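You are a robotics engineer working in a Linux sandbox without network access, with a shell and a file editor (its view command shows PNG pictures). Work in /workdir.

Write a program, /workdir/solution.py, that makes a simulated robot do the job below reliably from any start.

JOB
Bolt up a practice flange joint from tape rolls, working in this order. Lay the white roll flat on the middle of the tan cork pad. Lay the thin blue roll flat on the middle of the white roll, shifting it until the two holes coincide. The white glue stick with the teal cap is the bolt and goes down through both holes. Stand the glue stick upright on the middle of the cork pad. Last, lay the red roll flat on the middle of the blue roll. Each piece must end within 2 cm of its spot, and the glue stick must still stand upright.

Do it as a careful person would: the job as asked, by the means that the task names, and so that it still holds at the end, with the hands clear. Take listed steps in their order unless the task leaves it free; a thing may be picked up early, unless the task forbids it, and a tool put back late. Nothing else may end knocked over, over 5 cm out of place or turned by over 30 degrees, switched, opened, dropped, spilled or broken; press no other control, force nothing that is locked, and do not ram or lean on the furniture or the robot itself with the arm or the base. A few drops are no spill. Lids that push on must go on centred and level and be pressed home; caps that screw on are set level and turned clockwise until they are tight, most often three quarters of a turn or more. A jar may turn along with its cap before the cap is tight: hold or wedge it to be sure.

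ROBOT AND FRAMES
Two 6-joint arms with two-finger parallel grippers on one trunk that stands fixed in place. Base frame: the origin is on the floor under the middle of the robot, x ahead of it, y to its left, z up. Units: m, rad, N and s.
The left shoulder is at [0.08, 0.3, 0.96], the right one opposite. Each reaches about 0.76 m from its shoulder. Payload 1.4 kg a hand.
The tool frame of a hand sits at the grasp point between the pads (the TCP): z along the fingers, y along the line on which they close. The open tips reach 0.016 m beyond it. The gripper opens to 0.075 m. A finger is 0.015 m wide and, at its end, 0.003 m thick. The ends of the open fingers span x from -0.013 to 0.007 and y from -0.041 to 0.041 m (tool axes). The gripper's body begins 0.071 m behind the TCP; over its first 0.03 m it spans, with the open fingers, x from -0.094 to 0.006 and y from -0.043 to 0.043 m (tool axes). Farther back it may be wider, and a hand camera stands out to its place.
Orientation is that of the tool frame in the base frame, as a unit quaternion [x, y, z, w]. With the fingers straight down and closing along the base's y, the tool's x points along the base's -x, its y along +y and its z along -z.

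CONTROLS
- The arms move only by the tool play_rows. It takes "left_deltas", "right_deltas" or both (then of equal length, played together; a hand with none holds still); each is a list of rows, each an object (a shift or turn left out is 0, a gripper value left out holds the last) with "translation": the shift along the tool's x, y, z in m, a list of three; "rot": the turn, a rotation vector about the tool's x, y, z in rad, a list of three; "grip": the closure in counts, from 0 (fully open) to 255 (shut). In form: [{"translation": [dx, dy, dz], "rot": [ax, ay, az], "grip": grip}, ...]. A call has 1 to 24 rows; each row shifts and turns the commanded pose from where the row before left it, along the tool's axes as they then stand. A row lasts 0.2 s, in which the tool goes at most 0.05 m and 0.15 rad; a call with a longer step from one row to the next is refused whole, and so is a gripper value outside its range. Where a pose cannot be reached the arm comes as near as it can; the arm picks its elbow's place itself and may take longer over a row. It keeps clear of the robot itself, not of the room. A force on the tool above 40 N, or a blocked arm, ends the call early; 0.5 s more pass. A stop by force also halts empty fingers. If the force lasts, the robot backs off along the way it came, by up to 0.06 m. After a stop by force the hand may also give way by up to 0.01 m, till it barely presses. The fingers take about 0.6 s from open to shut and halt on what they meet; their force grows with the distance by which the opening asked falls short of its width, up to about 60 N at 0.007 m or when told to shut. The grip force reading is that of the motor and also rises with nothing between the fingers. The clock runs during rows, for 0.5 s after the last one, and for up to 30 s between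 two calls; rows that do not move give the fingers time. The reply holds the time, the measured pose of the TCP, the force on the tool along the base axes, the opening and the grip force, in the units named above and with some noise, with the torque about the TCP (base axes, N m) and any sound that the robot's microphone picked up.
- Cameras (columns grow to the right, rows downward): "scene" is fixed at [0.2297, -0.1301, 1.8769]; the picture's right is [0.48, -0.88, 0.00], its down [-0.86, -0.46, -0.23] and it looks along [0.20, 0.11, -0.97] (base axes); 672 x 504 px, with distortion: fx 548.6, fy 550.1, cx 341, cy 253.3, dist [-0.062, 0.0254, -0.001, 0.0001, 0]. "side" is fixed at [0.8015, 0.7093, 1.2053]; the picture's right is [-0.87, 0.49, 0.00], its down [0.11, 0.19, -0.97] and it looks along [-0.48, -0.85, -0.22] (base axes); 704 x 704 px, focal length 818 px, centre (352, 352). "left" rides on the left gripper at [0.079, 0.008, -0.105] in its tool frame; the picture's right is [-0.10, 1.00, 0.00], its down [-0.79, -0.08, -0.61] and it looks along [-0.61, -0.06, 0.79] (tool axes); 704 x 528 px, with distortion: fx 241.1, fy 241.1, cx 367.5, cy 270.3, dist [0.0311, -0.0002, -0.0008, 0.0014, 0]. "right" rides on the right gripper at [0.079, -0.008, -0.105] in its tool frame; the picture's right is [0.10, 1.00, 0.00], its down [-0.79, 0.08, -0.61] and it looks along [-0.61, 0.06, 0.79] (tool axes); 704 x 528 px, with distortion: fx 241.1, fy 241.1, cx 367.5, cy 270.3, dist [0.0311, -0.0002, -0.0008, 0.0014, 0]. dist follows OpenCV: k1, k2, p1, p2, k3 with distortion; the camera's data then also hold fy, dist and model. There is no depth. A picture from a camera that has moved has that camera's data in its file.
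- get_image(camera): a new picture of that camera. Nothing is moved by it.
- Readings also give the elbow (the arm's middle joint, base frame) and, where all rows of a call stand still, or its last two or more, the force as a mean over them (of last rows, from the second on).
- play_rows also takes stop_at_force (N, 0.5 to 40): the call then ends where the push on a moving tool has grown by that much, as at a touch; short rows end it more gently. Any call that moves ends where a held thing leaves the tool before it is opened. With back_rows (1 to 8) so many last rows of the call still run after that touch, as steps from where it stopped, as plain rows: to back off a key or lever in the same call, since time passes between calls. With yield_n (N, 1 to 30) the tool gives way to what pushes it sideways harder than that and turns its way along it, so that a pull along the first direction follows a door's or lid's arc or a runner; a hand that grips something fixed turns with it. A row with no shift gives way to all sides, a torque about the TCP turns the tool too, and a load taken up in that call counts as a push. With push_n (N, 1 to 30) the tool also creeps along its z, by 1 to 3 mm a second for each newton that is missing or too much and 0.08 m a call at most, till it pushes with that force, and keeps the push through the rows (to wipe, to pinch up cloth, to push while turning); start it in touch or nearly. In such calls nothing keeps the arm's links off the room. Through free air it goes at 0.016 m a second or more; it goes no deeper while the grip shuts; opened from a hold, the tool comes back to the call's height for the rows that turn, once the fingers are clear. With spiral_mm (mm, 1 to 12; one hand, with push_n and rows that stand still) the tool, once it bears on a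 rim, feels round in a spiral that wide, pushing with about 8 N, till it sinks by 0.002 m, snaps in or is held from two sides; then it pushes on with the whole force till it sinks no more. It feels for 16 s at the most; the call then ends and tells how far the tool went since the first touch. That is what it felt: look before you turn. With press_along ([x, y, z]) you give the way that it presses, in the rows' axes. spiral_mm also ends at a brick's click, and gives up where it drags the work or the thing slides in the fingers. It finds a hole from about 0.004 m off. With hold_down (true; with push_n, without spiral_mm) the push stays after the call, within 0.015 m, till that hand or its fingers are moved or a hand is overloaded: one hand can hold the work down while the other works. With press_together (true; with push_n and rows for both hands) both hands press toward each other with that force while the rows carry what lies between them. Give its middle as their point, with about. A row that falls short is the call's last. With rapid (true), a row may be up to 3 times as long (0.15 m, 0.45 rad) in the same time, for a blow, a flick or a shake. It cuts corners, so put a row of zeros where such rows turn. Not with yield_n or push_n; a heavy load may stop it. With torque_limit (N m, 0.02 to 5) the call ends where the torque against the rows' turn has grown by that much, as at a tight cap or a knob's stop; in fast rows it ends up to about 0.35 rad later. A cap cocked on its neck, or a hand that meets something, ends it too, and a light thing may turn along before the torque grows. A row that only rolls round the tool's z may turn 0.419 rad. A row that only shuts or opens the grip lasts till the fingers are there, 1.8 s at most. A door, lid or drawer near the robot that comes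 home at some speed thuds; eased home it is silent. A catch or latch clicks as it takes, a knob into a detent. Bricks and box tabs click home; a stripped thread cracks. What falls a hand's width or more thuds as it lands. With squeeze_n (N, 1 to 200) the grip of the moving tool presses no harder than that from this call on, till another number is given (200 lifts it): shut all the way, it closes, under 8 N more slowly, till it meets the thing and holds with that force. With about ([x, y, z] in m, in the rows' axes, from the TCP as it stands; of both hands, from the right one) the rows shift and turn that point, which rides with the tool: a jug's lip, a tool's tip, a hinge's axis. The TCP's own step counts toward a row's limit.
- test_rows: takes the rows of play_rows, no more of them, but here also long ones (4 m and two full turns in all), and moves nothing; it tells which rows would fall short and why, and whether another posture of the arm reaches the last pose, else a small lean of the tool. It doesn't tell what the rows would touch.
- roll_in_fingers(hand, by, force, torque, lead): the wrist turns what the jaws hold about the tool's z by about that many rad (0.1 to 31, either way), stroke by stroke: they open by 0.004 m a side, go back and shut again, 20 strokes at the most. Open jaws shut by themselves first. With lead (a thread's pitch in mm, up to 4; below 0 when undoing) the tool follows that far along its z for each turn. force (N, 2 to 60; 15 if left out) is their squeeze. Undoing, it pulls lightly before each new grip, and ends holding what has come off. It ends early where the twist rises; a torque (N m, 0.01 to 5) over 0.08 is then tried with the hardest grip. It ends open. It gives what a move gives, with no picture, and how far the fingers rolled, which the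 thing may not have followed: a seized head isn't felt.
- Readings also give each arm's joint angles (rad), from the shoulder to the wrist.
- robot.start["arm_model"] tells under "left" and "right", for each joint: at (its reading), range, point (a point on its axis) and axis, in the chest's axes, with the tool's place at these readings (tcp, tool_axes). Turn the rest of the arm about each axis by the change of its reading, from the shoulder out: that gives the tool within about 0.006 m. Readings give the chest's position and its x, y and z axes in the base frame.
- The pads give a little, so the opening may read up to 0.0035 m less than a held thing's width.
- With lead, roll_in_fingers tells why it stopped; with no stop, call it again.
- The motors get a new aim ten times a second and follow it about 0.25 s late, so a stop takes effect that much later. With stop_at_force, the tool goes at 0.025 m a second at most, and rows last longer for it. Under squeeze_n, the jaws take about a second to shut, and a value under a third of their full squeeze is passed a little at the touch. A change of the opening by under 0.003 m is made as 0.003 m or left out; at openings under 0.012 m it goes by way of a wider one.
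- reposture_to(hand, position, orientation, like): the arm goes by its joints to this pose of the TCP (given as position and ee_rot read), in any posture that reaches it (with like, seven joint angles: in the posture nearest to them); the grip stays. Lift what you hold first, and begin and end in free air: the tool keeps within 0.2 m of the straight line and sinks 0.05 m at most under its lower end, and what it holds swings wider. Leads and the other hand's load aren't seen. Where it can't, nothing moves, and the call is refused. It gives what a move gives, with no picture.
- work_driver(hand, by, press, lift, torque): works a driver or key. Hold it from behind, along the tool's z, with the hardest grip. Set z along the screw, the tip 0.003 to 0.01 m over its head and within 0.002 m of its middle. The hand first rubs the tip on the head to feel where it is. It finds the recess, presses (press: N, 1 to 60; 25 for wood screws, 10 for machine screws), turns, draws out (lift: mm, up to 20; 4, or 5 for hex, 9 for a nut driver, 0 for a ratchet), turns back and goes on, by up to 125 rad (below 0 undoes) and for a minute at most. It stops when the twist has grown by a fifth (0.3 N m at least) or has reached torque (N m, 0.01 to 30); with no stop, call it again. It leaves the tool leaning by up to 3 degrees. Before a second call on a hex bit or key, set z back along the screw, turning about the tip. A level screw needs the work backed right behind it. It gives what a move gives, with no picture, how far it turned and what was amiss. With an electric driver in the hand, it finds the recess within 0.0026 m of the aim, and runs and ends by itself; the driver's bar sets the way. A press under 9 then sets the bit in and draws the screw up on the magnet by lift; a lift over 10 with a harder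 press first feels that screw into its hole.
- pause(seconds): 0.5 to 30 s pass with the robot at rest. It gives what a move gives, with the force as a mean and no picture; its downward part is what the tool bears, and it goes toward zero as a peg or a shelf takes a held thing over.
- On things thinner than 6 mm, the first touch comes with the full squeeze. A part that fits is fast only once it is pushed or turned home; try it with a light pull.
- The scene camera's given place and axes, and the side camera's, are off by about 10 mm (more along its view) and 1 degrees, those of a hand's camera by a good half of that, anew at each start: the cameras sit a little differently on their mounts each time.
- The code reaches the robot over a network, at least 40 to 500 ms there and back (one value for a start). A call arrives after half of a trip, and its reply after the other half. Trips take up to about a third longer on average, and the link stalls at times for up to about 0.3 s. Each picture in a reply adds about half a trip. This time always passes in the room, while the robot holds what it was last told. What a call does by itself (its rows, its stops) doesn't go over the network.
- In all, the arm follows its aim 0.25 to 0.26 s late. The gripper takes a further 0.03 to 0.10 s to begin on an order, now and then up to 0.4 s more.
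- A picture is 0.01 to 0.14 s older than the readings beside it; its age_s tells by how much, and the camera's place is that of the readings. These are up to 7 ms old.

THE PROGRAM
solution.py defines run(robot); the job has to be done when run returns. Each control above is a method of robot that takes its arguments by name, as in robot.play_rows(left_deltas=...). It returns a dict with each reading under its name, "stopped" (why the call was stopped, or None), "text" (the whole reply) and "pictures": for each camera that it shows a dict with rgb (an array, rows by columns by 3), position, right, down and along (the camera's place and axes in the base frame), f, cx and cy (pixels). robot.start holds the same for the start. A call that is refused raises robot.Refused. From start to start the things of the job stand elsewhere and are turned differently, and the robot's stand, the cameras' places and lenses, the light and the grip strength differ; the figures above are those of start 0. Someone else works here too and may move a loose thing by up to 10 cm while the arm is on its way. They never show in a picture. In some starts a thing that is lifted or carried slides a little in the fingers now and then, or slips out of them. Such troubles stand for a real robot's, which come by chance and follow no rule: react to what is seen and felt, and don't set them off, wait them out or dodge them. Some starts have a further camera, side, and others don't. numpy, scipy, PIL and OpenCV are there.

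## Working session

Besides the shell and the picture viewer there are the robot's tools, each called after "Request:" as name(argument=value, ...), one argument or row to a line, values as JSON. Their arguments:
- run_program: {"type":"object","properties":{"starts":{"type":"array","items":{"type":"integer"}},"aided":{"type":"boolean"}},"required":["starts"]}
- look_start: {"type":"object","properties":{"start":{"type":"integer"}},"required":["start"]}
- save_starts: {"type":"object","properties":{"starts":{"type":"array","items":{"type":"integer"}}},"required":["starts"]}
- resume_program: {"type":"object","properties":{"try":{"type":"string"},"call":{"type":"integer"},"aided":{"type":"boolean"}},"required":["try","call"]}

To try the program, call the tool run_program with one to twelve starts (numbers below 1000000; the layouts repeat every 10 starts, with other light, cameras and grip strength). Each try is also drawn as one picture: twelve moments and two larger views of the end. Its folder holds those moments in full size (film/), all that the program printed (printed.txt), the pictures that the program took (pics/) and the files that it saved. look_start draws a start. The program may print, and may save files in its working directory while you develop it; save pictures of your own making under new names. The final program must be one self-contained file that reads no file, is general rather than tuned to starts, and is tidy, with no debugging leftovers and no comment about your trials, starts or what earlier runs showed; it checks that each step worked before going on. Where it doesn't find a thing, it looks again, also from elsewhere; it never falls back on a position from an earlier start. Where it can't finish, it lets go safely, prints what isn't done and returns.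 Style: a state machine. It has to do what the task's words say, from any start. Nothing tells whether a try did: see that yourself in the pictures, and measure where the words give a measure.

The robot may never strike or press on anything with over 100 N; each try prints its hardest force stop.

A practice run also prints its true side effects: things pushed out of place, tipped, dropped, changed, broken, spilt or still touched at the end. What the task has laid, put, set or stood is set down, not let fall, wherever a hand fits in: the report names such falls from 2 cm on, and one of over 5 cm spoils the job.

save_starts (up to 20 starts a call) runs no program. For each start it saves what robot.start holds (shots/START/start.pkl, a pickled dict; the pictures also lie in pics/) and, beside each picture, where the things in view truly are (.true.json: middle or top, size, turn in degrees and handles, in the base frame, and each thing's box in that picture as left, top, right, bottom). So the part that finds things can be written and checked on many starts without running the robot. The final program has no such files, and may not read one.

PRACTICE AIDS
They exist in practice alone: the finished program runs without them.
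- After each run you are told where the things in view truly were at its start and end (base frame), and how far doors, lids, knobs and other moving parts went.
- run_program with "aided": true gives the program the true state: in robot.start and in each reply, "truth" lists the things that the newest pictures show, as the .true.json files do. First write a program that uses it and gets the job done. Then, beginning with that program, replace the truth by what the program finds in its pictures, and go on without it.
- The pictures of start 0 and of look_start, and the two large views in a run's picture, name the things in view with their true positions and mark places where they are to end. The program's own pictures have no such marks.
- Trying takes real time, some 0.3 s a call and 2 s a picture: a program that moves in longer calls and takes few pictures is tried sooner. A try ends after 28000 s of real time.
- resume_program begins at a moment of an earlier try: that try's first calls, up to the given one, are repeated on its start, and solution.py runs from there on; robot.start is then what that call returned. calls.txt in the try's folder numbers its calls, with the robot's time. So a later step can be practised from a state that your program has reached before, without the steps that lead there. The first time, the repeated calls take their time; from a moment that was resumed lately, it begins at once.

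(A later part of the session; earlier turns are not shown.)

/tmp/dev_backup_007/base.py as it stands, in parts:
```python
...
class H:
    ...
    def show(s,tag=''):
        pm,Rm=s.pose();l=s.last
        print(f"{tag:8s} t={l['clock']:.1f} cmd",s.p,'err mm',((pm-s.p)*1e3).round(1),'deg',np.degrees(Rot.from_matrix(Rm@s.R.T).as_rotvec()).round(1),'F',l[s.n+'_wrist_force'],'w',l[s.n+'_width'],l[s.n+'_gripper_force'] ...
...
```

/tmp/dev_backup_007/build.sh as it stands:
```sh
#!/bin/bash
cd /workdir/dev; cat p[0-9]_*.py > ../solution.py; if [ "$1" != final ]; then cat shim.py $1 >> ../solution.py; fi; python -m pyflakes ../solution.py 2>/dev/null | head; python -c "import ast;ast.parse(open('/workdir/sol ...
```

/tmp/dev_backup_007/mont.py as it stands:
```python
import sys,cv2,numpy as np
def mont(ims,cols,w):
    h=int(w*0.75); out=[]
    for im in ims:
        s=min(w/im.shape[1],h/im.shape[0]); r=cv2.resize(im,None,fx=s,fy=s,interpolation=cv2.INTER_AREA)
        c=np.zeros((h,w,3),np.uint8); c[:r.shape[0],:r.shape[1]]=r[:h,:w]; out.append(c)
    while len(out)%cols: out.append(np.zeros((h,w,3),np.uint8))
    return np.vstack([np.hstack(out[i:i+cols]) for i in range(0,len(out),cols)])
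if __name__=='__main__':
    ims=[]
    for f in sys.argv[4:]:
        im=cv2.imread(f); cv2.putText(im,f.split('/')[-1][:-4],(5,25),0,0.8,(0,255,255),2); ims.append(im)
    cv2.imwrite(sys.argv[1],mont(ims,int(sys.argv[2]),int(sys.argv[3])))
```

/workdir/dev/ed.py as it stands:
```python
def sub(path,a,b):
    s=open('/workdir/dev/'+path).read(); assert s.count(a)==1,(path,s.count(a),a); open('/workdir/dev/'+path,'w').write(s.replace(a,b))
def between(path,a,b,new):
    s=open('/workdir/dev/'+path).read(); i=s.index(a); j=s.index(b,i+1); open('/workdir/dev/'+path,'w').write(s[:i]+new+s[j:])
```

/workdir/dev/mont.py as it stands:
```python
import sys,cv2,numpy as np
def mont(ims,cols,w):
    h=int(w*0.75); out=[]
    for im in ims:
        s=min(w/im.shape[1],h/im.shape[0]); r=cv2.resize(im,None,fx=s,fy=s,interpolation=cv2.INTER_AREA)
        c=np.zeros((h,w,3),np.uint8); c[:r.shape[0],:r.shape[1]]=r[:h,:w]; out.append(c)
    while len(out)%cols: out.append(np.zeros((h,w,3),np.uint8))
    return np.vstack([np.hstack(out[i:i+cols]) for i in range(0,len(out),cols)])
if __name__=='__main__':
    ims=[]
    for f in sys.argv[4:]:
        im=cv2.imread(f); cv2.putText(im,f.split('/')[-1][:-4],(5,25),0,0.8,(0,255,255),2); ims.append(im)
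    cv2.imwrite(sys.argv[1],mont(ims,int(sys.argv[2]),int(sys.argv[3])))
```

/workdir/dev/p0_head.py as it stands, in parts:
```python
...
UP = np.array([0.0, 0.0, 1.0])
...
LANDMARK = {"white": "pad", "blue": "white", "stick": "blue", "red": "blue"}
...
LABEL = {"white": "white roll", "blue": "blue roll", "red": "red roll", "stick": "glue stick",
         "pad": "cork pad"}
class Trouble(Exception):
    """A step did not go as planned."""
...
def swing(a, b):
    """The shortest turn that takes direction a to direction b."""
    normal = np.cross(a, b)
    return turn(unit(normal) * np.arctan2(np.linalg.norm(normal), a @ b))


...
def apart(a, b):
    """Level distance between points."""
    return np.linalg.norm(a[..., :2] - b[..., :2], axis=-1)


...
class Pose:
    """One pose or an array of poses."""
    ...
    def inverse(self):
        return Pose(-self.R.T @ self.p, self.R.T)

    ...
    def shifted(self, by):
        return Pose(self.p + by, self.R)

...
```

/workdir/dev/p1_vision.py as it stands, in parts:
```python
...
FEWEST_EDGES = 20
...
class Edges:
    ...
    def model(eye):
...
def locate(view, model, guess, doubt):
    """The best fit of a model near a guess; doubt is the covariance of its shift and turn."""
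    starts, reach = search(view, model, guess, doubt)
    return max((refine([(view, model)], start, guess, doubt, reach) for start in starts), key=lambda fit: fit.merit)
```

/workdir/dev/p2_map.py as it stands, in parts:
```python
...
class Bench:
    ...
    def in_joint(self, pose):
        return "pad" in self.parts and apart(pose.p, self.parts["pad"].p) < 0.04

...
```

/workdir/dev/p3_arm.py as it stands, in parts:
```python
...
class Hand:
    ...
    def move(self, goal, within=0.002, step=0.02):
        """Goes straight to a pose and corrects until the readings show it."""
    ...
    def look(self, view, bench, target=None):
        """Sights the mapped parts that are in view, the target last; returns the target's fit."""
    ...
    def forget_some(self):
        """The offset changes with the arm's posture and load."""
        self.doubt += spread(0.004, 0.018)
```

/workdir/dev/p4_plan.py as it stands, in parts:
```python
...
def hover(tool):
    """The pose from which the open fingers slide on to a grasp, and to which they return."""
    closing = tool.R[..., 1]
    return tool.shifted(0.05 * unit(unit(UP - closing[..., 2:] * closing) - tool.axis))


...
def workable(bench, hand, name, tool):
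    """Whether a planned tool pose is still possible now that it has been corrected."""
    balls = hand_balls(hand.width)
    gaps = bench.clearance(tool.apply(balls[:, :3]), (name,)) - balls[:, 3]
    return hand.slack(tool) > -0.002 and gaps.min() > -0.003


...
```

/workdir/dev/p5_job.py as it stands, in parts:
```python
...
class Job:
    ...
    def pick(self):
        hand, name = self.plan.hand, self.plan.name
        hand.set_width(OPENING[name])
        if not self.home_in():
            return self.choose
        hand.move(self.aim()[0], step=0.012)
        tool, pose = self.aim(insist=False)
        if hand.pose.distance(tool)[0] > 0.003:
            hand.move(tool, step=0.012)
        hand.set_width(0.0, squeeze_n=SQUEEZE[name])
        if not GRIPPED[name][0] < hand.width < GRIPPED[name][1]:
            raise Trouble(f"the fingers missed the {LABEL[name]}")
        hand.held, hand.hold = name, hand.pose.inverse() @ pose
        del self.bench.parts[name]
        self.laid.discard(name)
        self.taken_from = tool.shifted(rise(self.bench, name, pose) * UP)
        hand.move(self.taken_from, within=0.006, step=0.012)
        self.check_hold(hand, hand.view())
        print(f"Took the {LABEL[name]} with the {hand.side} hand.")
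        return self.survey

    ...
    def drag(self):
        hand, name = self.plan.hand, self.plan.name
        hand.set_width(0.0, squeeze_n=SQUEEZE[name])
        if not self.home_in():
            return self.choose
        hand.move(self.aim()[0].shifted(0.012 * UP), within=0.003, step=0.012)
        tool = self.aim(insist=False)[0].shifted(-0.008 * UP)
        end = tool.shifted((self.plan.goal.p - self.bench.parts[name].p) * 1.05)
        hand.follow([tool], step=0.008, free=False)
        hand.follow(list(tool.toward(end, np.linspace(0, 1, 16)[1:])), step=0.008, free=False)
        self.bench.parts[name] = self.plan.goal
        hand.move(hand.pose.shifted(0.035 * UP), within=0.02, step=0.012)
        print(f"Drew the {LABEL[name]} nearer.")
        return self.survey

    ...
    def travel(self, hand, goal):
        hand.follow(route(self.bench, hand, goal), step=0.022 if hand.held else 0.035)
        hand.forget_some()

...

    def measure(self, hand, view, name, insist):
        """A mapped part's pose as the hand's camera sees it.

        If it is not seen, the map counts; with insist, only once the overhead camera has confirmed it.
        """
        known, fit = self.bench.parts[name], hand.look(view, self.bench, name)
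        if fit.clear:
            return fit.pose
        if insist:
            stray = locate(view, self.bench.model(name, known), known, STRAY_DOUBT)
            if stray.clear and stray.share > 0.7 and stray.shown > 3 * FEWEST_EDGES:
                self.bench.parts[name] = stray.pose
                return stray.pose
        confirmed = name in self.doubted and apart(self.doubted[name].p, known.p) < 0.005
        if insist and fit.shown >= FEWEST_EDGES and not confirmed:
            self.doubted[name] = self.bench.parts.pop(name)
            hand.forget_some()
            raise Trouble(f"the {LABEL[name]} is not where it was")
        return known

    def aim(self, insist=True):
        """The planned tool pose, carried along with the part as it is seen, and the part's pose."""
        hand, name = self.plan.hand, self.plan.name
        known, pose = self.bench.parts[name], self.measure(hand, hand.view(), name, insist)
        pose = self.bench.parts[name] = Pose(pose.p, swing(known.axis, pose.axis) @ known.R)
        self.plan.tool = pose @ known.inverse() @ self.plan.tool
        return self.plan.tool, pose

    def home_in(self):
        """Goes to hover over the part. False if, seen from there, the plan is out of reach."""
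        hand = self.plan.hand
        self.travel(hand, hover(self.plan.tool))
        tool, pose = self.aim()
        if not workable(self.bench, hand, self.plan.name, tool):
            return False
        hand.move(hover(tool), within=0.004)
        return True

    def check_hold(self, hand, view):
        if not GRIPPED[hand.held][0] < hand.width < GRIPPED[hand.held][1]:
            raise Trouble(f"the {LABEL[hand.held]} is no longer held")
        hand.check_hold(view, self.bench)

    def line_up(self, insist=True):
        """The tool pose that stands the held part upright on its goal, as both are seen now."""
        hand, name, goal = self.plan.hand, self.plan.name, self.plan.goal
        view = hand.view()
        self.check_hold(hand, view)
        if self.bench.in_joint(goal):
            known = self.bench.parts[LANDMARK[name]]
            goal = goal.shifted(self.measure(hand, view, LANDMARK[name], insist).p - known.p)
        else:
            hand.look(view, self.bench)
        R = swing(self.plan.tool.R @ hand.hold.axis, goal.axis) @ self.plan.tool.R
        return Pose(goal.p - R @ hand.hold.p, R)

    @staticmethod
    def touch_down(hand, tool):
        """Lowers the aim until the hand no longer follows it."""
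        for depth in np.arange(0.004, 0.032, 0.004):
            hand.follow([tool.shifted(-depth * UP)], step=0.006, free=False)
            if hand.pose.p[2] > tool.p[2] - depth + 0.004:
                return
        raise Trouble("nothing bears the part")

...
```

```bash
cd /workdir/dev && python - <<'EOF'
from ed import *
between('p5_job.py','    def measure(self','    def check_hold(self','''    def measure(self, hand, view, name, insist):
        """Corrects the map's pose of a part by the hand's camera.

        If it is not seen, the map stands; with insist, only once the overhead camera has confirmed it.
        """
        known, fit = self.bench.parts[name], hand.look(view, self.bench, name)
        if insist and not fit.clear:
            stray = locate(view, self.bench.model(name, known), known, STRAY_DOUBT)
            fit = stray if stray.share > 0.7 and stray.shown > 3 * FEWEST_EDGES else fit
        confirmed = name in self.doubted and apart(self.doubted[name].p, known.p) < 0.005
        if fit.clear:
            axis = UP if known.level and fit.pose.lean < 0.07 else fit.pose.axis
            self.bench.parts[name] = Pose(fit.pose.p, swing(known.axis, axis) @ known.R)
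        elif insist and fit.shown >= FEWEST_EDGES and not confirmed:
            self.doubted[name] = self.bench.parts.pop(name)
            hand.forget_some()
            raise Trouble(f"the {LABEL[name]} is not where it was")
        return self.bench.parts[name]

    def aim(self, insist=True):
        """Carries the planned tool pose along with the part as it is seen now."""
        plan = self.plan
        grip = self.bench.parts[plan.name].inverse() @ plan.tool
        plan.tool = self.measure(plan.hand, plan.hand.view(), plan.name, insist) @ grip
        return plan.tool

    def home_in(self):
        """Goes to hover over the part. False if, seen from there, the plan does not work."""
        plan = self.plan
        self.travel(plan.hand, hover(plan.tool))
        if not workable(self.bench, plan.hand, plan.name, self.aim()):
            return False
        plan.hand.move(hover(plan.tool), within=0.004)
        return True

''')
between('p5_job.py','    def line_up(self','    @staticmethod','''    def line_up(self, insist=True):
        """The tool pose that puts the held part on its goal, as both are seen now."""
        plan, hand = self.plan, self.plan.hand
        view = hand.view()
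        self.check_hold(hand, view)
        if self.bench.in_joint(plan.goal):
            known = self.bench.parts[LANDMARK[plan.name]]
            plan.goal = plan.goal.shifted(self.measure(hand, view, LANDMARK[plan.name], insist).p - known.p)
        else:
            hand.look(view, self.bench)
        R = swing(plan.tool.R @ hand.hold.axis, plan.goal.axis) @ plan.tool.R
        return Pose(plan.goal.p - R @ hand.hold.p, R)

''')
sub('p5_job.py','''        hand.move(self.aim()[0], step=0.012)
        tool, pose = self.aim(insist=False)
        if hand''','''        hand.move(self.aim(), step=0.012)
        tool, pose = self.aim(insist=False), self.bench.parts[name]
        if hand''')
sub('p5_job.py','self.aim()[0].shifted(0.012','self.aim().shifted(0.012')
sub('p5_job.py','self.aim(insist=False)[0].shifted','self.aim(insist=False).shifted')
EOF
./build.sh; OMP_NUM_THREADS=1 python t_plan.py 0 1 2 3 4 5 6 7 8 9 | grep -v 'direct . cost [01]'
```

```text
1 blue direct l cost 2.05 tilt 50 off 27 roll 0 slack 34 goal [0.586 0.012] 0.0
1 red drag r cost 8.99 tilt 62 off -12 roll 26 slack 32 goal [ 0.694 -0.22 ] 0.6
2 stick direct l cost 2.01 tilt 65 off -2 roll 0 slack 170 goal [ 0.571 -0.055] 0.0
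2 red drag r cost 8.71 tilt 58 off -12 roll 58 slack 23 goal [ 0.679 -0.174] 0.7
3 blue drag l cost 10.71 tilt 46 off -0 roll 0 slack 41 goal [0.579 0.095] 0.9
3 blue direct r cost 2.79 tilt 53 off 4 roll 0 slack 29 goal [ 0.644 -0.109] 0.0
3 red drag r cost 14.66 tilt 70 off -12 roll 28 slack 8 goal [ 0.717 -0.281] 0.3
4 red drag r cost 8.95 tilt 54 off -12 roll 54 slack 40 goal [ 0.716 -0.237] 0.5
5 red drag r cost 8.69 tilt 58 off -24 roll 58 slack 25 goal [ 0.668 -0.117] 0.5
7 blue direct l cost 2.06 tilt 53 off -25 roll 0 slack 35 goal [ 0.561 -0.018] 0.0
7 red drag r cost 11.98 tilt 64 off 12 roll -64 slack 3 goal [ 0.695 -0.16 ] 0.4
9 blue direct l cost 4.68 tilt 53 off -33 roll 0 slack 65 goal [ 0.62  -0.024] 0.1
9 stick direct l cost 2.53 tilt 70 off -1 roll 0 slack 182 goal [ 0.62  -0.024] 0.0
9 red drag r cost 13.96 tilt 66 off -0 roll -66 slack 3 goal [ 0.695 -0.195] 0.4
```

Request:
run_program(
  starts=[2,3,7,8,9,13,17,19],
)

```text
start 2: the program ran to its end; ended at 247 s after 155 calls; force stops 0; side effects: none; picture: runs/010_start2/film.png
truly, at the start (base frame, m): parcel tape roll middle [0.548, -0.228, 0.924], turned -84.0 degrees; cork pad middle [0.57, -0.055, 0.904], turned 21.0 degrees; masking tape middle [0.546, 0.103, 0.912], turned -25.0 degrees; glue stick middle [0.515, 0.234, 0.948], turned 90.0 degrees; parcel tape roll middle [0.779, -0.178, 0.924], turned 170.0 degrees; wax sponge middle [0.63, 0.246, 0.916]; care cards drawer middle [0.642, -0.56, 0.755], slid to 0.0 (shut 0.0, open 0.32); swing tags drawer middle [0.642, -0.02, 0.755], slid to 0.0 (shut 0.0, open 0.32); open wax tin middle [0.8, 0.21, 0.908], turned -180.0 degrees
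truly, at the end (base frame, m): parcel tape roll middle [0.573, -0.054, 0.932], turned -52.0 degrees; cork pad middle [0.57, -0.055, 0.904], turned 21.0 degrees; masking tape middle [0.574, -0.054, 0.968], turned -58.0 degrees; glue stick middle [0.576, -0.056, 0.956], turned 60.0 degrees; parcel tape roll middle [0.577, -0.051, 1.005], turned -161.0 degrees; wax sponge middle [0.63, 0.246, 0.916]
truly, parts that move: care cards drawer slides from 0 (shut) to 320 (open) mm: 0 at the start, 0 to 0 on the way, 0 at the end; swing tags drawer slides from 0 (shut) to 320 (open) mm: 0 at the start, 0 to 0 on the way, 0 at the end
Trouble: the white roll is not where it was.
Drew the red roll nearer.
The joint is done.

start 3: the program ran to its end; ended at 733 s after 380 calls; force stops 0; side effects: glue stick tipped; picture: runs/010_start3/film.png
truly, at the start (base frame, m): parcel tape roll middle [0.547, -0.286, 0.924], turned -84.0 degrees; cork pad middle [0.644, -0.109, 0.904], turned -84.0 degrees; masking tape middle [0.653, 0.066, 0.912], turned 155.0 degrees; glue stick middle [0.54, 0.02, 0.948], turned 16.0 degrees; parcel tape roll middle [0.815, -0.302, 0.924], turned -142.0 degrees; wax sponge middle [0.63, 0.211, 0.916]; swing tags drawer middle [0.642, 0.03, 0.755], slid to 0.0 (shut 0.0, open 0.32); open wax tin middle [0.8, 0.26, 0.908], turned -180.0 degrees; care cards drawer middle [0.642, -0.51, 0.755], slid to 0.0 (shut 0.0, open 0.32)
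truly, at the end (base frame, m): parcel tape roll middle [0.647, -0.106, 0.932], turned -61.0 degrees; cork pad middle [0.644, -0.109, 0.904], turned -84.0 degrees; masking tape middle [0.649, -0.105, 0.968], turned 145.0 degrees; glue stick middle [0.677, 0.048, 0.913], turned -26.0 degrees; parcel tape roll middle [0.576, 0.031, 0.924], turned -89.0 degrees; wax sponge middle [0.63, 0.211, 0.916]
truly, parts that move: swing tags drawer slides from 0 (shut) to 320 (open) mm: 0 at the start, 0 to 0 on the way, 0 at the end; care cards drawer slides from 0 (shut) to 320 (open) mm: 0 at the start, 0 to 0 on the way, 0 at the end; sensitivity dial turns from 0 (shut) to 70 (open) degrees: -0 at the start, -0 to -0 on the way, -0 at the end; needle detector switch turns from -7 (shut) to 7 (open) degrees: -7 at the start, -7 to -7 on the way, -7 at the end
Trouble: the blue roll is not where it was.
Drew the blue roll nearer.
Trouble: the right arm stopped: stopped in row 2 (right hand): the held thing left the tool; the commanded pos
The glue stick has slipped out of the fingers.
Trouble: the right arm stopped: stopped in row 1 (right hand): the held thing left the tool; the commanded pos
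Drew the red roll nearer.
Drew the red roll nearer.
Trouble: the right hand is held up.
Trouble: no way to bring the blue roll to its place.
Trouble: the left arm stopped: stopped in row 1 (left hand): the held thing left the tool; the commanded pose 
The glue stick has slipped out of the fingers.
Trouble: no way to bring the glue stick to its place.
Trouble: no way to bring the glue stick to its place.
Not in place: glue stick, red roll.

start 7: the program ran to its end; ended at 183 s after 103 calls; force stops 0; side effects: glue stick tipped; picture: runs/010_start7/film.png
truly, at the start (base frame, m): parcel tape roll middle [0.533, -0.199, 0.924], turned -6.0 degrees; cork pad middle [0.562, -0.018, 0.904], turned 175.0 degrees; masking tape middle [0.693, 0.178, 0.912], turned 84.0 degrees; glue stick middle [0.525, 0.192, 0.948], turned -176.0 degrees; parcel tape roll middle [0.802, -0.106, 0.924], turned -127.0 degrees; wax sponge middle [0.658, 0.3, 0.916]; care cards drawer middle [0.642, -0.46, 0.755], slid to 0.0 (shut 0.0, open 0.32); swing tags drawer middle [0.642, 0.08, 0.755], slid to 0.0 (shut 0.0, open 0.32); open wax tin middle [0.8, 0.31, 0.908], turned -180.0 degrees
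truly, at the end (base frame, m): parcel tape roll middle [0.563, -0.018, 0.932], turned 14.0 degrees; cork pad middle [0.562, -0.018, 0.904], turned 175.0 degrees; masking tape middle [0.567, -0.021, 0.968], turned 87.0 degrees; glue stick middle [0.589, 0.122, 0.913], turned 162.0 degrees; parcel tape roll middle [0.802, -0.106, 0.924], turned -127.0 degrees; wax sponge middle [0.658, 0.3, 0.916]
truly, parts that move: care cards drawer slides from 0 (shut) to 320 (open) mm: 0 at the start, 0 to 0 on the way, 0 at the end; swing tags drawer slides from 0 (shut) to 320 (open) mm: 0 at the start, 0 to 0 on the way, 0 at the end
Trouble: the white roll is not where it was.
Trouble: no way to bring the glue stick to its place.
Trouble: no way to bring the glue stick to its place.
Not in place: glue stick, red roll.

start 8: the program ran to its end; ended at 1110 s after 629 calls; force stops 0; side effects: none; picture: runs/010_start8/film.png
truly, at the start (base frame, m): parcel tape roll middle [0.545, -0.218, 0.924], turned -57.0 degrees; cork pad middle [0.539, -0.062, 0.904], turned -95.0 degrees; masking tape middle [0.552, 0.094, 0.912], turned 59.0 degrees; glue stick middle [0.661, 0.173, 0.948], turned -53.0 degrees; parcel tape roll middle [0.701, -0.162, 0.924], turned 86.0 degrees; wax sponge middle [0.63, 0.26, 0.916]; care cards drawer middle [0.642, -0.41, 0.755], slid to 0.0 (shut 0.0, open 0.32); swing tags drawer middle [0.642, 0.13, 0.755], slid to 0.0 (shut 0.0, open 0.32); open wax tin middle [0.8, 0.36, 0.908], turned -180.0 degrees
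truly, at the end (base frame, m): parcel tape roll middle [0.544, -0.059, 0.932], turned -36.0 degrees; cork pad middle [0.54, -0.062, 0.904], turned -95.0 degrees; masking tape middle [0.548, -0.061, 0.968], turned 68.0 degrees; glue stick middle [0.56, -0.186, 0.948], turned 95.0 degrees; parcel tape roll middle [0.678, -0.185, 0.924], turned 90.0 degrees; wax sponge middle [0.63, 0.26, 0.916]
truly, parts that move: care cards drawer slides from 0 (shut) to 320 (open) mm: 0 at the start, 0 to 0 on the way, 0 at the end; swing tags drawer slides from 0 (shut) to 320 (open) mm: 0 at the start, 0 to 0 on the way, 0 at the end; sensitivity dial turns from 0 (shut) to 70 (open) degrees: -0 at the start, -0 to -0 on the way, -0 at the end
Trouble: the glue stick is not where it was.
Trouble: the glue stick is not where it was.
Not in place: glue stick, red roll.

start 9: the program ran to its end; ended at 151 s after 64 calls; force stops 0; side effects: none; picture: runs/010_start9/film.png
truly, at the start (base frame, m): parcel tape roll middle [0.58, -0.184, 0.924], turned 180.0 degrees; cork pad middle [0.621, -0.025, 0.904], turned 174.0 degrees; masking tape middle [0.634, 0.104, 0.912], turned -91.0 degrees; glue stick middle [0.58, 0.218, 0.948], turned -74.0 degrees; parcel tape roll middle [0.813, -0.176, 0.924], turned -53.0 degrees; wax sponge middle [0.641, 0.3, 0.916]; care cards drawer middle [0.692, -0.46, 0.755], slid to 0.0 (shut 0.0, open 0.32); swing tags drawer middle [0.692, 0.08, 0.755], slid to 0.0 (shut 0.0, open 0.32)
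truly, at the end (base frame, m): parcel tape roll middle [0.62, -0.024, 0.932], turned 173.0 degrees; cork pad middle [0.621, -0.025, 0.904], turned 174.0 degrees; masking tape middle [0.634, 0.104, 0.912], turned -91.0 degrees; glue stick middle [0.58, 0.218, 0.948], turned -74.0 degrees; parcel tape roll middle [0.813, -0.176, 0.924], turned -53.0 degrees; wax sponge middle [0.641, 0.3, 0.916]
truly, parts that move: care cards drawer slides from 0 (shut) to 320 (open) mm: 0 at the start, 0 to 0 on the way, 0 at the end; swing tags drawer slides from 0 (shut) to 320 (open) mm: 0 at the start, 0 to 0 on the way, 0 at the end
Trouble: no way to bring the blue roll to its place.
Trouble: no way to bring the blue roll to its place.
Not in place: blue roll, glue stick, red roll.

start 13: the program ran to its end; ended at 295 s after 131 calls; force stops 0; side effects: glue stick tipped; glue stick on the floor; picture: runs/010_start13/film.png
truly, at the start (base frame, m): parcel tape roll middle [0.547, -0.286, 0.924], turned -84.0 degrees; cork pad middle [0.644, -0.109, 0.904], turned -84.0 degrees; masking tape middle [0.653, 0.066, 0.912], turned 155.0 degrees; glue stick middle [0.54, 0.02, 0.948], turned 16.0 degrees; parcel tape roll middle [0.815, -0.302, 0.924], turned -142.0 degrees; wax sponge middle [0.63, 0.211, 0.916]; swing tags drawer middle [0.642, 0.03, 0.755], slid to 0.0 (shut 0.0, open 0.32); open wax tin middle [0.8, 0.26, 0.908], turned -180.0 degrees; care cards drawer middle [0.642, -0.51, 0.755], slid to 0.0 (shut 0.0, open 0.32)
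truly, at the end (base frame, m): parcel tape roll middle [0.648, -0.108, 0.932], turned -53.0 degrees; cork pad middle [0.644, -0.109, 0.904], turned -84.0 degrees; masking tape middle [0.651, -0.106, 0.968], turned 151.0 degrees; glue stick middle [0.546, 0.049, 0.013], turned 101.0 degrees; parcel tape roll middle [0.815, -0.302, 0.924], turned -142.0 degrees; wax sponge middle [0.63, 0.211, 0.916]
truly, parts that move: swing tags drawer slides from 0 (shut) to 320 (open) mm: 0 at the start, 0 to 0 on the way, 0 at the end; care cards drawer slides from 0 (shut) to 320 (open) mm: 0 at the start, 0 to 0 on the way, 0 at the end
Drew the blue roll nearer.
Looking again for the glue stick.
Trouble: no way to bring the glue stick to its place.
Looking again for the glue stick.
Trouble: no way to bring the glue stick to its place.
Not in place: glue stick, red roll.

start 17: the program ran to its end; ended at 195 s after 100 calls; force stops 0; side effects: glue stick tipped; glue stick on the floor; picture: runs/010_start17/film.png
truly, at the start (base frame, m): parcel tape roll middle [0.533, -0.199, 0.924], turned -6.0 degrees; cork pad middle [0.562, -0.018, 0.904], turned 175.0 degrees; masking tape middle [0.693, 0.178, 0.912], turned 84.0 degrees; glue stick middle [0.525, 0.192, 0.948], turned -176.0 degrees; parcel tape roll middle [0.802, -0.106, 0.924], turned -127.0 degrees; wax sponge middle [0.658, 0.3, 0.916]; care cards drawer middle [0.642, -0.46, 0.755], slid to 0.0 (shut 0.0, open 0.32); swing tags drawer middle [0.642, 0.08, 0.755], slid to 0.0 (shut 0.0, open 0.32); open wax tin middle [0.8, 0.31, 0.908], turned -180.0 degrees
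truly, at the end (base frame, m): parcel tape roll middle [0.567, -0.016, 0.932], turned 20.0 degrees; cork pad middle [0.562, -0.018, 0.904], turned 175.0 degrees; masking tape middle [0.569, -0.016, 0.968], turned 70.0 degrees; glue stick middle [1.088, 0.288, 0.013], turned -170.0 degrees; parcel tape roll middle [0.802, -0.106, 0.924], turned -127.0 degrees; wax sponge middle [0.658, 0.3, 0.916]
truly, parts that move: care cards drawer slides from 0 (shut) to 320 (open) mm: 0 at the start, 0 to 0 on the way, 0 at the end; swing tags drawer slides from 0 (shut) to 320 (open) mm: 0 at the start, 0 to 0 on the way, 0 at the end
Trouble: no way to bring the glue stick to its place.
Trouble: no way to bring the glue stick to its place.
Not in place: glue stick, red roll.

start 19: the program ran to its end; ended at 156 s after 74 calls; force stops 0; side effects: none; picture: runs/010_start19/film.png
truly, at the start (base frame, m): parcel tape roll middle [0.58, -0.184, 0.924], turned 180.0 degrees; cork pad middle [0.621, -0.025, 0.904], turned 174.0 degrees; masking tape middle [0.634, 0.104, 0.912], turned -91.0 degrees; glue stick middle [0.58, 0.218, 0.948], turned -74.0 degrees; parcel tape roll middle [0.813, -0.176, 0.924], turned -53.0 degrees; wax sponge middle [0.641, 0.3, 0.916]; care cards drawer middle [0.692, -0.46, 0.755], slid to 0.0 (shut 0.0, open 0.32); swing tags drawer middle [0.692, 0.08, 0.755], slid to 0.0 (shut 0.0, open 0.32)
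truly, at the end (base frame, m): parcel tape roll middle [0.624, -0.025, 0.932], turned -166.0 degrees; cork pad middle [0.621, -0.025, 0.904], turned 174.0 degrees; masking tape middle [0.634, 0.104, 0.912], turned -91.0 degrees; glue stick middle [0.58, 0.218, 0.948], turned -74.0 degrees; parcel tape roll middle [0.813, -0.176, 0.924], turned -53.0 degrees; wax sponge middle [0.641, 0.3, 0.916]
truly, parts that move: care cards drawer slides from 0 (shut) to 320 (open) mm: 0 at the start, 0 to 0 on the way, 0 at the end; swing tags drawer slides from 0 (shut) to 320 (open) mm: 0 at the start, 0 to 0 on the way, 0 at the end
Trouble: the white roll is not where it was.
Trouble: no way to bring the blue roll to its place.
Trouble: no way to bring the blue roll to its place.
Not in place: blue roll, glue stick, red roll.
```

```bash
cd /workdir/runs; cat > /workdir/dev/show.sh <<'EOF'
#!/bin/bash
# show.sh RUN FROM TO [m]: the debug lines between two call numbers
awk -v a=$2 -v b=$3 '/^\[[0-9]+\]/{n=substr($1,2,length($1)-2)+0} n>=a && n<=b' /workdir/runs/$1/dbg.txt | if [ "$4" = m ]; then cat; else grep -v '^      move'; fi | grep -v -E '^\[[0-9]+\] (survey|recover)|offsets|^Took|^Set the' | uniq | cut -c1-230
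EOF
chmod +x /workdir/dev/show.sh; for s in 7 17 13; do echo "== $s"; grep -n -E '^\[[0-9]+\] (pick|place|drag)|!!|lean [0-9]+\]|, [0-9]+, [0-9][0-9]\]' 010_start$s/dbg.txt | cut -c1-220 | head -12; done
```

```text
== 7
16:[20] pick white right cost 0.10 tilt 47 off -2 roll -0 slack 146 goal [555 -38 932]
23:[27] pick white right cost 0.10 tilt 47 off -0 roll -0 slack 75 goal [555 -38 932]
35:[42] place white right cost 0.00 tilt 46 off 1 roll -0 slack 65 goal [555 -38 932]
48:[55] pick blue left cost 1.44 tilt 50 off -30 roll 0 slack 38 goal [556 -38 968]
60:    ov17 map {'red': [794, -127, 924], 'stick': [600, -371, 932, 65], 'pad': [554, -40, 904], 'white': [556, -38, 932]} miss {'white': 2.9}
61:[74] place blue left cost 0.12 tilt 50 off 2 roll -0 slack 59 goal [556 -38 968]
76:    ov21 map {'red': [794, -127, 924], 'stick': [582, 101, 912, 91], 'pad': [554, -40, 904], 'white': [557, -38, 932], 'blue': [560, -40, 969]} miss {'white': 2.7, 'blue': 4.4}
80:    ov22 map {'red': [794, -127, 924], 'stick': [582, 101, 912, 90], 'pad': [554, -40, 904], 'white': [557, -38, 932], 'blue': [560, -40, 969]} miss {'white': 2.7, 'blue': 4.3}
84:    ov23 map {'red': [794, -127, 924], 'stick': [582, 101, 912, 90], 'pad': [554, -40, 904], 'white': [557, -38, 932], 'blue': [560, -40, 969]} miss {'white': 2.7, 'blue': 4.3}
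88:    ov24 map {'red': [794, -127, 924], 'stick': [582, 101, 912, 90], 'pad': [554, -40, 904], 'white': [557, -38, 932], 'blue': [560, -40, 969]} miss {'white': 2.7, 'blue': 4.3}
92:    ov25 map {'red': [794, -127, 924], 'stick': [582, 101, 912, 90], 'pad': [554, -40, 904], 'white': [557, -38, 932], 'blue': [560, -40, 969]} miss {'white': 2.7, 'blue': 4.3}
96:    ov26 map {'red': [794, -127, 924], 'stick': [582, 101, 912, 91], 'pad': [554, -40, 904], 'white': [557, -38, 932], 'blue': [560, -40, 969]} miss {'white': 2.7, 'blue': 4.3}
== 17
16:[20] pick white right cost 0.10 tilt 47 off -2 roll -0 slack 145 goal [568 -10 932]
28:[33] place white right cost 0.00 tilt 46 off 6 roll -1 slack 67 goal [568 -10 932]
41:[47] pick blue left cost 1.59 tilt 50 off -25 roll -0 slack 35 goal [573  -9 968]
53:    ov16 map {'red': [809, -99, 924], 'stick': [616, -341, 912, 90], 'pad': [568, -11, 904], 'white': [573, -9, 932]} miss {'white': 5.3}
54:[67] place blue left cost 0.04 tilt 51 off 2 roll 1 slack 61 goal [573  -9 968]
55:    !! call 68 None ['heard: thud']
70:    ov20 map {'red': [809, -99, 924], 'stick': [616, -342, 912, 89], 'pad': [568, -11, 904], 'white': [573, -9, 932], 'blue': [575, -9, 969]} miss {'white': 5.1, 'blue': 2.0}
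74:    ov21 map {'red': [809, -99, 924], 'stick': [616, -342, 912, 89], 'pad': [568, -11, 904], 'white': [573, -9, 932], 'blue': [575, -9, 969]} miss {'white': 5.1, 'blue': 2.0}
78:    ov22 map {'red': [809, -99, 924], 'stick': [616, -342, 912, 89], 'pad': [568, -11, 904], 'white': [573, -9, 932], 'blue': [575, -9, 969]} miss {'white': 5.1, 'blue': 2.0}
82:    ov23 map {'red': [809, -99, 924], 'stick': [616, -342, 912, 89], 'pad': [568, -11, 904], 'white': [573, -9, 932], 'blue': [575, -9, 969]} miss {'white': 5.1, 'blue': 2.0}
86:    ov24 map {'red': [809, -99, 924], 'stick': [616, -342, 912, 89], 'pad': [568, -11, 904], 'white': [573, -9, 932], 'blue': [575, -9, 969]} miss {'white': 5.1, 'blue': 2.0}
90:    ov25 map {'red': [809, -99, 924], 'stick': [616, -342, 912, 89], 'pad': [568, -11, 904], 'white': [573, -9, 932], 'blue': [575, -9, 969]} miss {'white': 5.1, 'blue': 2.0}
== 13
16:[20] pick white right cost 0.38 tilt 53 off -2 roll 0 slack 160 goal [643 -96 932]
29:[34] place white right cost 0.18 tilt 53 off 13 roll 0 slack 51 goal [643 -96 932]
42:[45] drag blue left cost 12.02 tilt 46 off -0 roll -21 slack 38 goal [579 107 912]
53:[60] pick blue right cost 4.04 tilt 53 off 4 roll -0 slack 23 goal [647 -96 968]
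65:    ov19 map {'red': [813, -289, 924], 'stick': [616, -401, 913, 92], 'pad': [644, -97, 904], 'white': [647, -96, 932]} miss {'white': 3.9}
66:[75] place blue right cost 0.83 tilt 52 off 13 roll 0 slack 32 goal [647 -96 968]
67:    !! call 76 None ['heard: thud, thud, thud']
83:    ov23 map {'red': [813, -289, 924], 'pad': [644, -97, 904], 'white': [647, -95, 932], 'blue': [650, -95, 968], 'stick': [616, -401, 913, 92]} miss {'white': 4.0, 'blue': 3.0}
91:    ov25 map {'red': [813, -289, 924], 'pad': [644, -97, 904], 'white': [647, -95, 932], 'blue': [650, -95, 968], 'stick': [616, -401, 913, 92]} miss {'white': 4.0, 'blue': 3.0}
99:    ov27 map {'red': [813, -289, 924], 'pad': [644, -97, 904], 'white': [647, -95, 932], 'blue': [650, -95, 968], 'stick': [616, -401, 913, 92]} miss {'white': 4.0, 'blue': 2.9}
103:    ov28 map {'red': [813, -289, 924], 'pad': [644, -97, 904], 'white': [647, -95, 932], 'blue': [650, -95, 968], 'stick': [616, -401, 913, 92]} miss {'white': 4.0, 'blue': 3.0}
107:    ov29 map {'red': [813, -289, 924], 'pad': [644, -97, 904], 'white': [647, -95, 932], 'blue': [650, -95, 968], 'stick': [616, -401, 913, 92]} miss {'white': 4.0, 'blue': 2.9}
```

```bash
cd /workdir && python dev/mont.py m.png 2 672 runs/010_start7/ov017_scene.jpg runs/010_start7/ov021_scene.jpg runs/010_start17/ov016_scene.jpg runs/010_start13/ov019_scene.jpg; dev/show.sh 010_start3 40 330 | grep -v -E "^    ov[0-9]+ (T|[a-z]+ [01]\.)" | grep -v 'held.*s0 ' | cut -c1-200 | head -90
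```

```text
    ov12 map {'red': [847, -288, 924], 'stick': [572, 35, 948], 'blue': [685, 82, 912], 'pad': [675, -93, 904], 'white': [680, -95, 932]} miss {'white': 4.8}
[48] drag blue left cost 11.85 tilt 50 off -0 roll -23 slack 36 goal [611 111 912]
Trouble: the blue roll is not where it was.
    ov14 map {'red': [847, -287, 924], 'stick': [572, 35, 948], 'pad': [675, -93, 904], 'white': [680, -95, 932], 'blue': [685, 82, 912]} miss {'white': 4.8}
[55] drag blue left cost 11.88 tilt 48 off -0 roll -22 slack 35 goal [611 111 912]
Drew the blue roll nearer.
    ov18 map {'red': [847, -288, 924], 'stick': [571, 35, 948], 'pad': [675, -93, 904], 'white': [680, -95, 932], 'blue': [607, 109, 912]} miss {'white': 4.8}
[70] pick blue right cost 3.45 tilt 53 off 4 roll -0 slack 26 goal [680 -95 968]
    ov held blue 1.00/57 s1 [7 3 0] [-0.1 -0.3  0. ] w 0.0182
    ov22 map {'red': [847, -288, 924], 'stick': [571, 33, 948], 'pad': [675, -93, 904], 'white': [680, -95, 932]} miss {'white': 4.9}
[83] place blue right cost 0.40 tilt 53 off 14 roll 0 slack 37 goal [680 -95 968]
      touch 2 calls at [ 5  2 -1] hold [  8 -46  13] lean 1.7
    ov26 map {'red': [847, -287, 924], 'stick': [572, 35, 948], 'pad': [675, -93, 904], 'white': [680, -93, 932], 'blue': [685, -94, 968]} miss {'white': 4.2, 'blue': 5.5}
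[101] pick stick right cost 2.12 tilt 65 off 2 roll 0 slack 109 goal [675 -93 956]
    !! call 113 stopped in row 2 (right hand): the held thing left the tool; the commanded pose is now the measured one []
Trouble: the right arm stopped: stopped in row 2 (right hand): the held thing left the tool; the commanded pose is now the measured one.
The glue stick has slipped out of the fingers.
    !! call 115 stopped in row 1 (right hand): the held thing left the tool; the commanded pose is now the measured one []
Trouble: the right arm stopped: stopped in row 1 (right hand): the held thing left the tool; the commanded pose is now the measured one.
    ov30 map {'red': [847, -287, 924], 'pad': [675, -93, 904], 'white': [680, -93, 932], 'blue': [685, -94, 968], 'stick': [570, 37, 948]} miss {'white': 4.2, 'blue': 5.5}
[117] pick stick right cost 2.22 tilt 65 off 2 roll 0 slack 107 goal [675 -93 956]
    ov34 map {'red': [847, -287, 924], 'pad': [675, -93, 904], 'white': [680, -93, 932], 'blue': [685, -94, 968]} miss {'white': 4.2, 'blue': 5.5}
[130] place stick right cost 1.49 tilt 65 off 7 roll -1 slack 62 goal [675 -93 956]
      touch 2 calls at [ 1  0 -1] hold [37  0 18] lean 0.9
    ov38 map {'red': [847, -287, 924], 'pad': [675, -93, 904], 'white': [680, -93, 932], 'blue': [685, -94, 968], 'stick': [679, -94, 956]} miss {'white': 4.2, 'blue': 5.6, 'stick': 3.5}
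[146] drag red right cost 21.69 tilt 70 off -13 roll 28 slack 5 goal [ 729 -262  924]
Drew the red roll nearer.
    ov42 map {'red': [820, -281, 924], 'pad': [675, -93, 904], 'white': [680, -93, 932], 'blue': [685, -94, 968], 'stick': [679, -94, 956]} miss {'white': 4.2, 'blue': 5.6, 'stick': 3.5}
[162] drag red right cost 11.62 tilt 58 off -24 roll 58 slack 5 goal [ 728 -241  924]
Drew the red roll nearer.
    ov46 map {'red': [728, -246, 924], 'pad': [675, -93, 904], 'white': [680, -93, 932], 'blue': [685, -94, 968], 'stick': [679, -94, 956]} miss {'white': 4.2, 'blue': 5.5, 'stick': 3.6}
[179] pick red right cost 1.75 tilt 59 off 13 roll 0 slack 57 goal [ 685  -94 1005]
    ov held red 0.90/60 s2 [8 3 0] [ 4.2 -9.1 -0.3] w 0.0163
    ov50 map {'pad': [675, -93, 904], 'white': [680, -93, 932], 'blue': [685, -94, 968], 'stick': [679, -94, 956]} miss {'white': 4.2, 'blue': 5.5, 'stick': 3.5}
[192] place red right cost 5.75 tilt 50 off 2 roll -2 slack 56 goal [ 680 -260  924]
      touch 2 calls at [ 3  1 -1] hold [ 15 -42  13] lean 1.3
    ov53 map {'pad': [675, -93, 904], 'white': [680, -93, 932], 'blue': [685, -94, 968], 'stick': [679, -94, 956], 'red': [683, -261, 924]} miss {'white': 4.2, 'blue': 5.6, 'stick': 3.5}
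[203] pick red right cost 2.21 tilt 59 off -2 roll 0 slack 85 goal [ 685  -94 1005]
    ov held red 0.90/62 s2 [ 7  3 -3] [ 2.  -8.2  0. ] w 0.0167
    ov57 map {'pad': [675, -93, 904], 'white': [680, -93, 932], 'blue': [685, -94, 968], 'stick': [679, -94, 956]} miss {'white': 4.2, 'blue': 5.6, 'stick': 3.3}
[215] place red right cost 5.53 tilt 51 off 2 roll -1 slack 64 goal [ 680 -260  924]
      touch 2 calls at [ 3  1 -2] hold [ 15 -43  17] lean 1.1
    ov60 map {'pad': [675, -93, 904], 'white': [680, -93, 932], 'blue': [685, -94, 968], 'stick': [679, -94, 956], 'red': [683, -262, 924]} miss {'white': 4.2, 'blue': 5.6, 'stick': 3.4}
[228] pick red right cost 2.14 tilt 59 off -1 roll 0 slack 85 goal [ 685  -94 1005]
    ov held red 0.86/62 s1 [ 5  3 -2] [ 1.7 -4.5  0. ] w 0.0209
    ov64 map {'pad': [675, -93, 904], 'white': [680, -93, 932], 'blue': [685, -94, 968], 'stick': [679, -94, 956]} miss {'white': 4.2, 'blue': 5.5, 'stick': 3.9}
[241] place red right cost 3.47 tilt 54 off 13 roll -1 slack 21 goal [ 685  -94 1005]
Trouble: the right hand is held up.
    ov66 map {'pad': [675, -93, 904], 'white': [680, -93, 932], 'blue': [685, -94, 968], 'stick': [642, -384, 913, 91]} miss {'white': 4.2, 'blue': 5.1}
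[249] place red right cost 2.16 tilt 54 off 14 roll -1 slack 36 goal [640  60 924]
      touch 1 calls at [ 3  2 10] hold [ 13 -43  14] lean 2.2
    ov70 map {'pad': [675, -93, 904], 'white': [680, -93, 932], 'blue': [666, -75, 968], 'stick': [669, -83, 961, 40], 'red': [608, 45, 924]} miss {'white': 4.2, 'blue': 22.9}
Trouble: no way to bring the blue roll to its place.
    ov71 map {'pad': [675, -93, 904], 'white': [680, -93, 932], 'blue': [666, -75, 968], 'stick': [672, -86, 955, 28], 'red': [608, 45, 924]} miss {'white': 4.2, 'blue': 22.9}
[270] pick stick left cost 6.87 tilt 76 off 4 roll -3 slack 59 goal [560 -60 948]
    !! call 283 stopped in row 1 (left hand): the held thing left the tool; the commanded pose is now the measured one []
Trouble: the left arm stopped: stopped in row 1 (left hand): the held thing left the tool; the commanded pose is now the measured one.
The glue stick has slipped out of the fingers.
    ov75 map {'pad': [675, -93, 904], 'white': [683, -102, 932], 'blue': [669, -42, 950, 48], 'red': [608, 46, 924], 'stick': [700, 55, 913, 89]} miss {'white': 11.7}
[287] pick blue right cost 1.46 tilt 76 off -37 roll -47 slack 44 goal [ 683 -102  968]
    ov held blue 1.00/56 s1 [2 2 0] [ 1.7  0.6 -0.2] w 0.0179
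    ov79 map {'pad': [675, -93, 904], 'white': [684, -102, 932], 'red': [960, -145, 960, 61], 'stick': [703, 65, 949, 25]} miss {'white': 13.0}
[301] place blue right cost 8.82 tilt 50 off -34 roll -7 slack 81 goal [ 640 -260  923]
      touch 2 calls at [ 4  1 -2] hold [ 8 45 10] lean 10.1
    ov83 map {'pad': [675, -93, 904], 'white': [685, -103, 932], 'red': [608, 46, 924], 'stick': [710, 64, 912, 90], 'blue': [646, -260, 912]} miss {'white': 13.2}
[315] pick white right cost 0.35 tilt 56 off -8 roll 0 slack 59 goal [675 -93 932]
    ov held white 0.86/62 s1 [ 1 -4 -4] [-4.3 -4.8 -0. ] w 0.019
    ov87 map {'pad': [675, -93, 904], 'red': [608, 46, 924], 'stick': [710, 64, 913, 89], 'blue': [646, -260, 912]} miss {}
[328] place white right cost 0.41 tilt 51 off -11 roll 4 slack 45 goal [675 -93 932]
      touch 1 calls at [2 2 0] hold [15 42 15] lean 0.6
```

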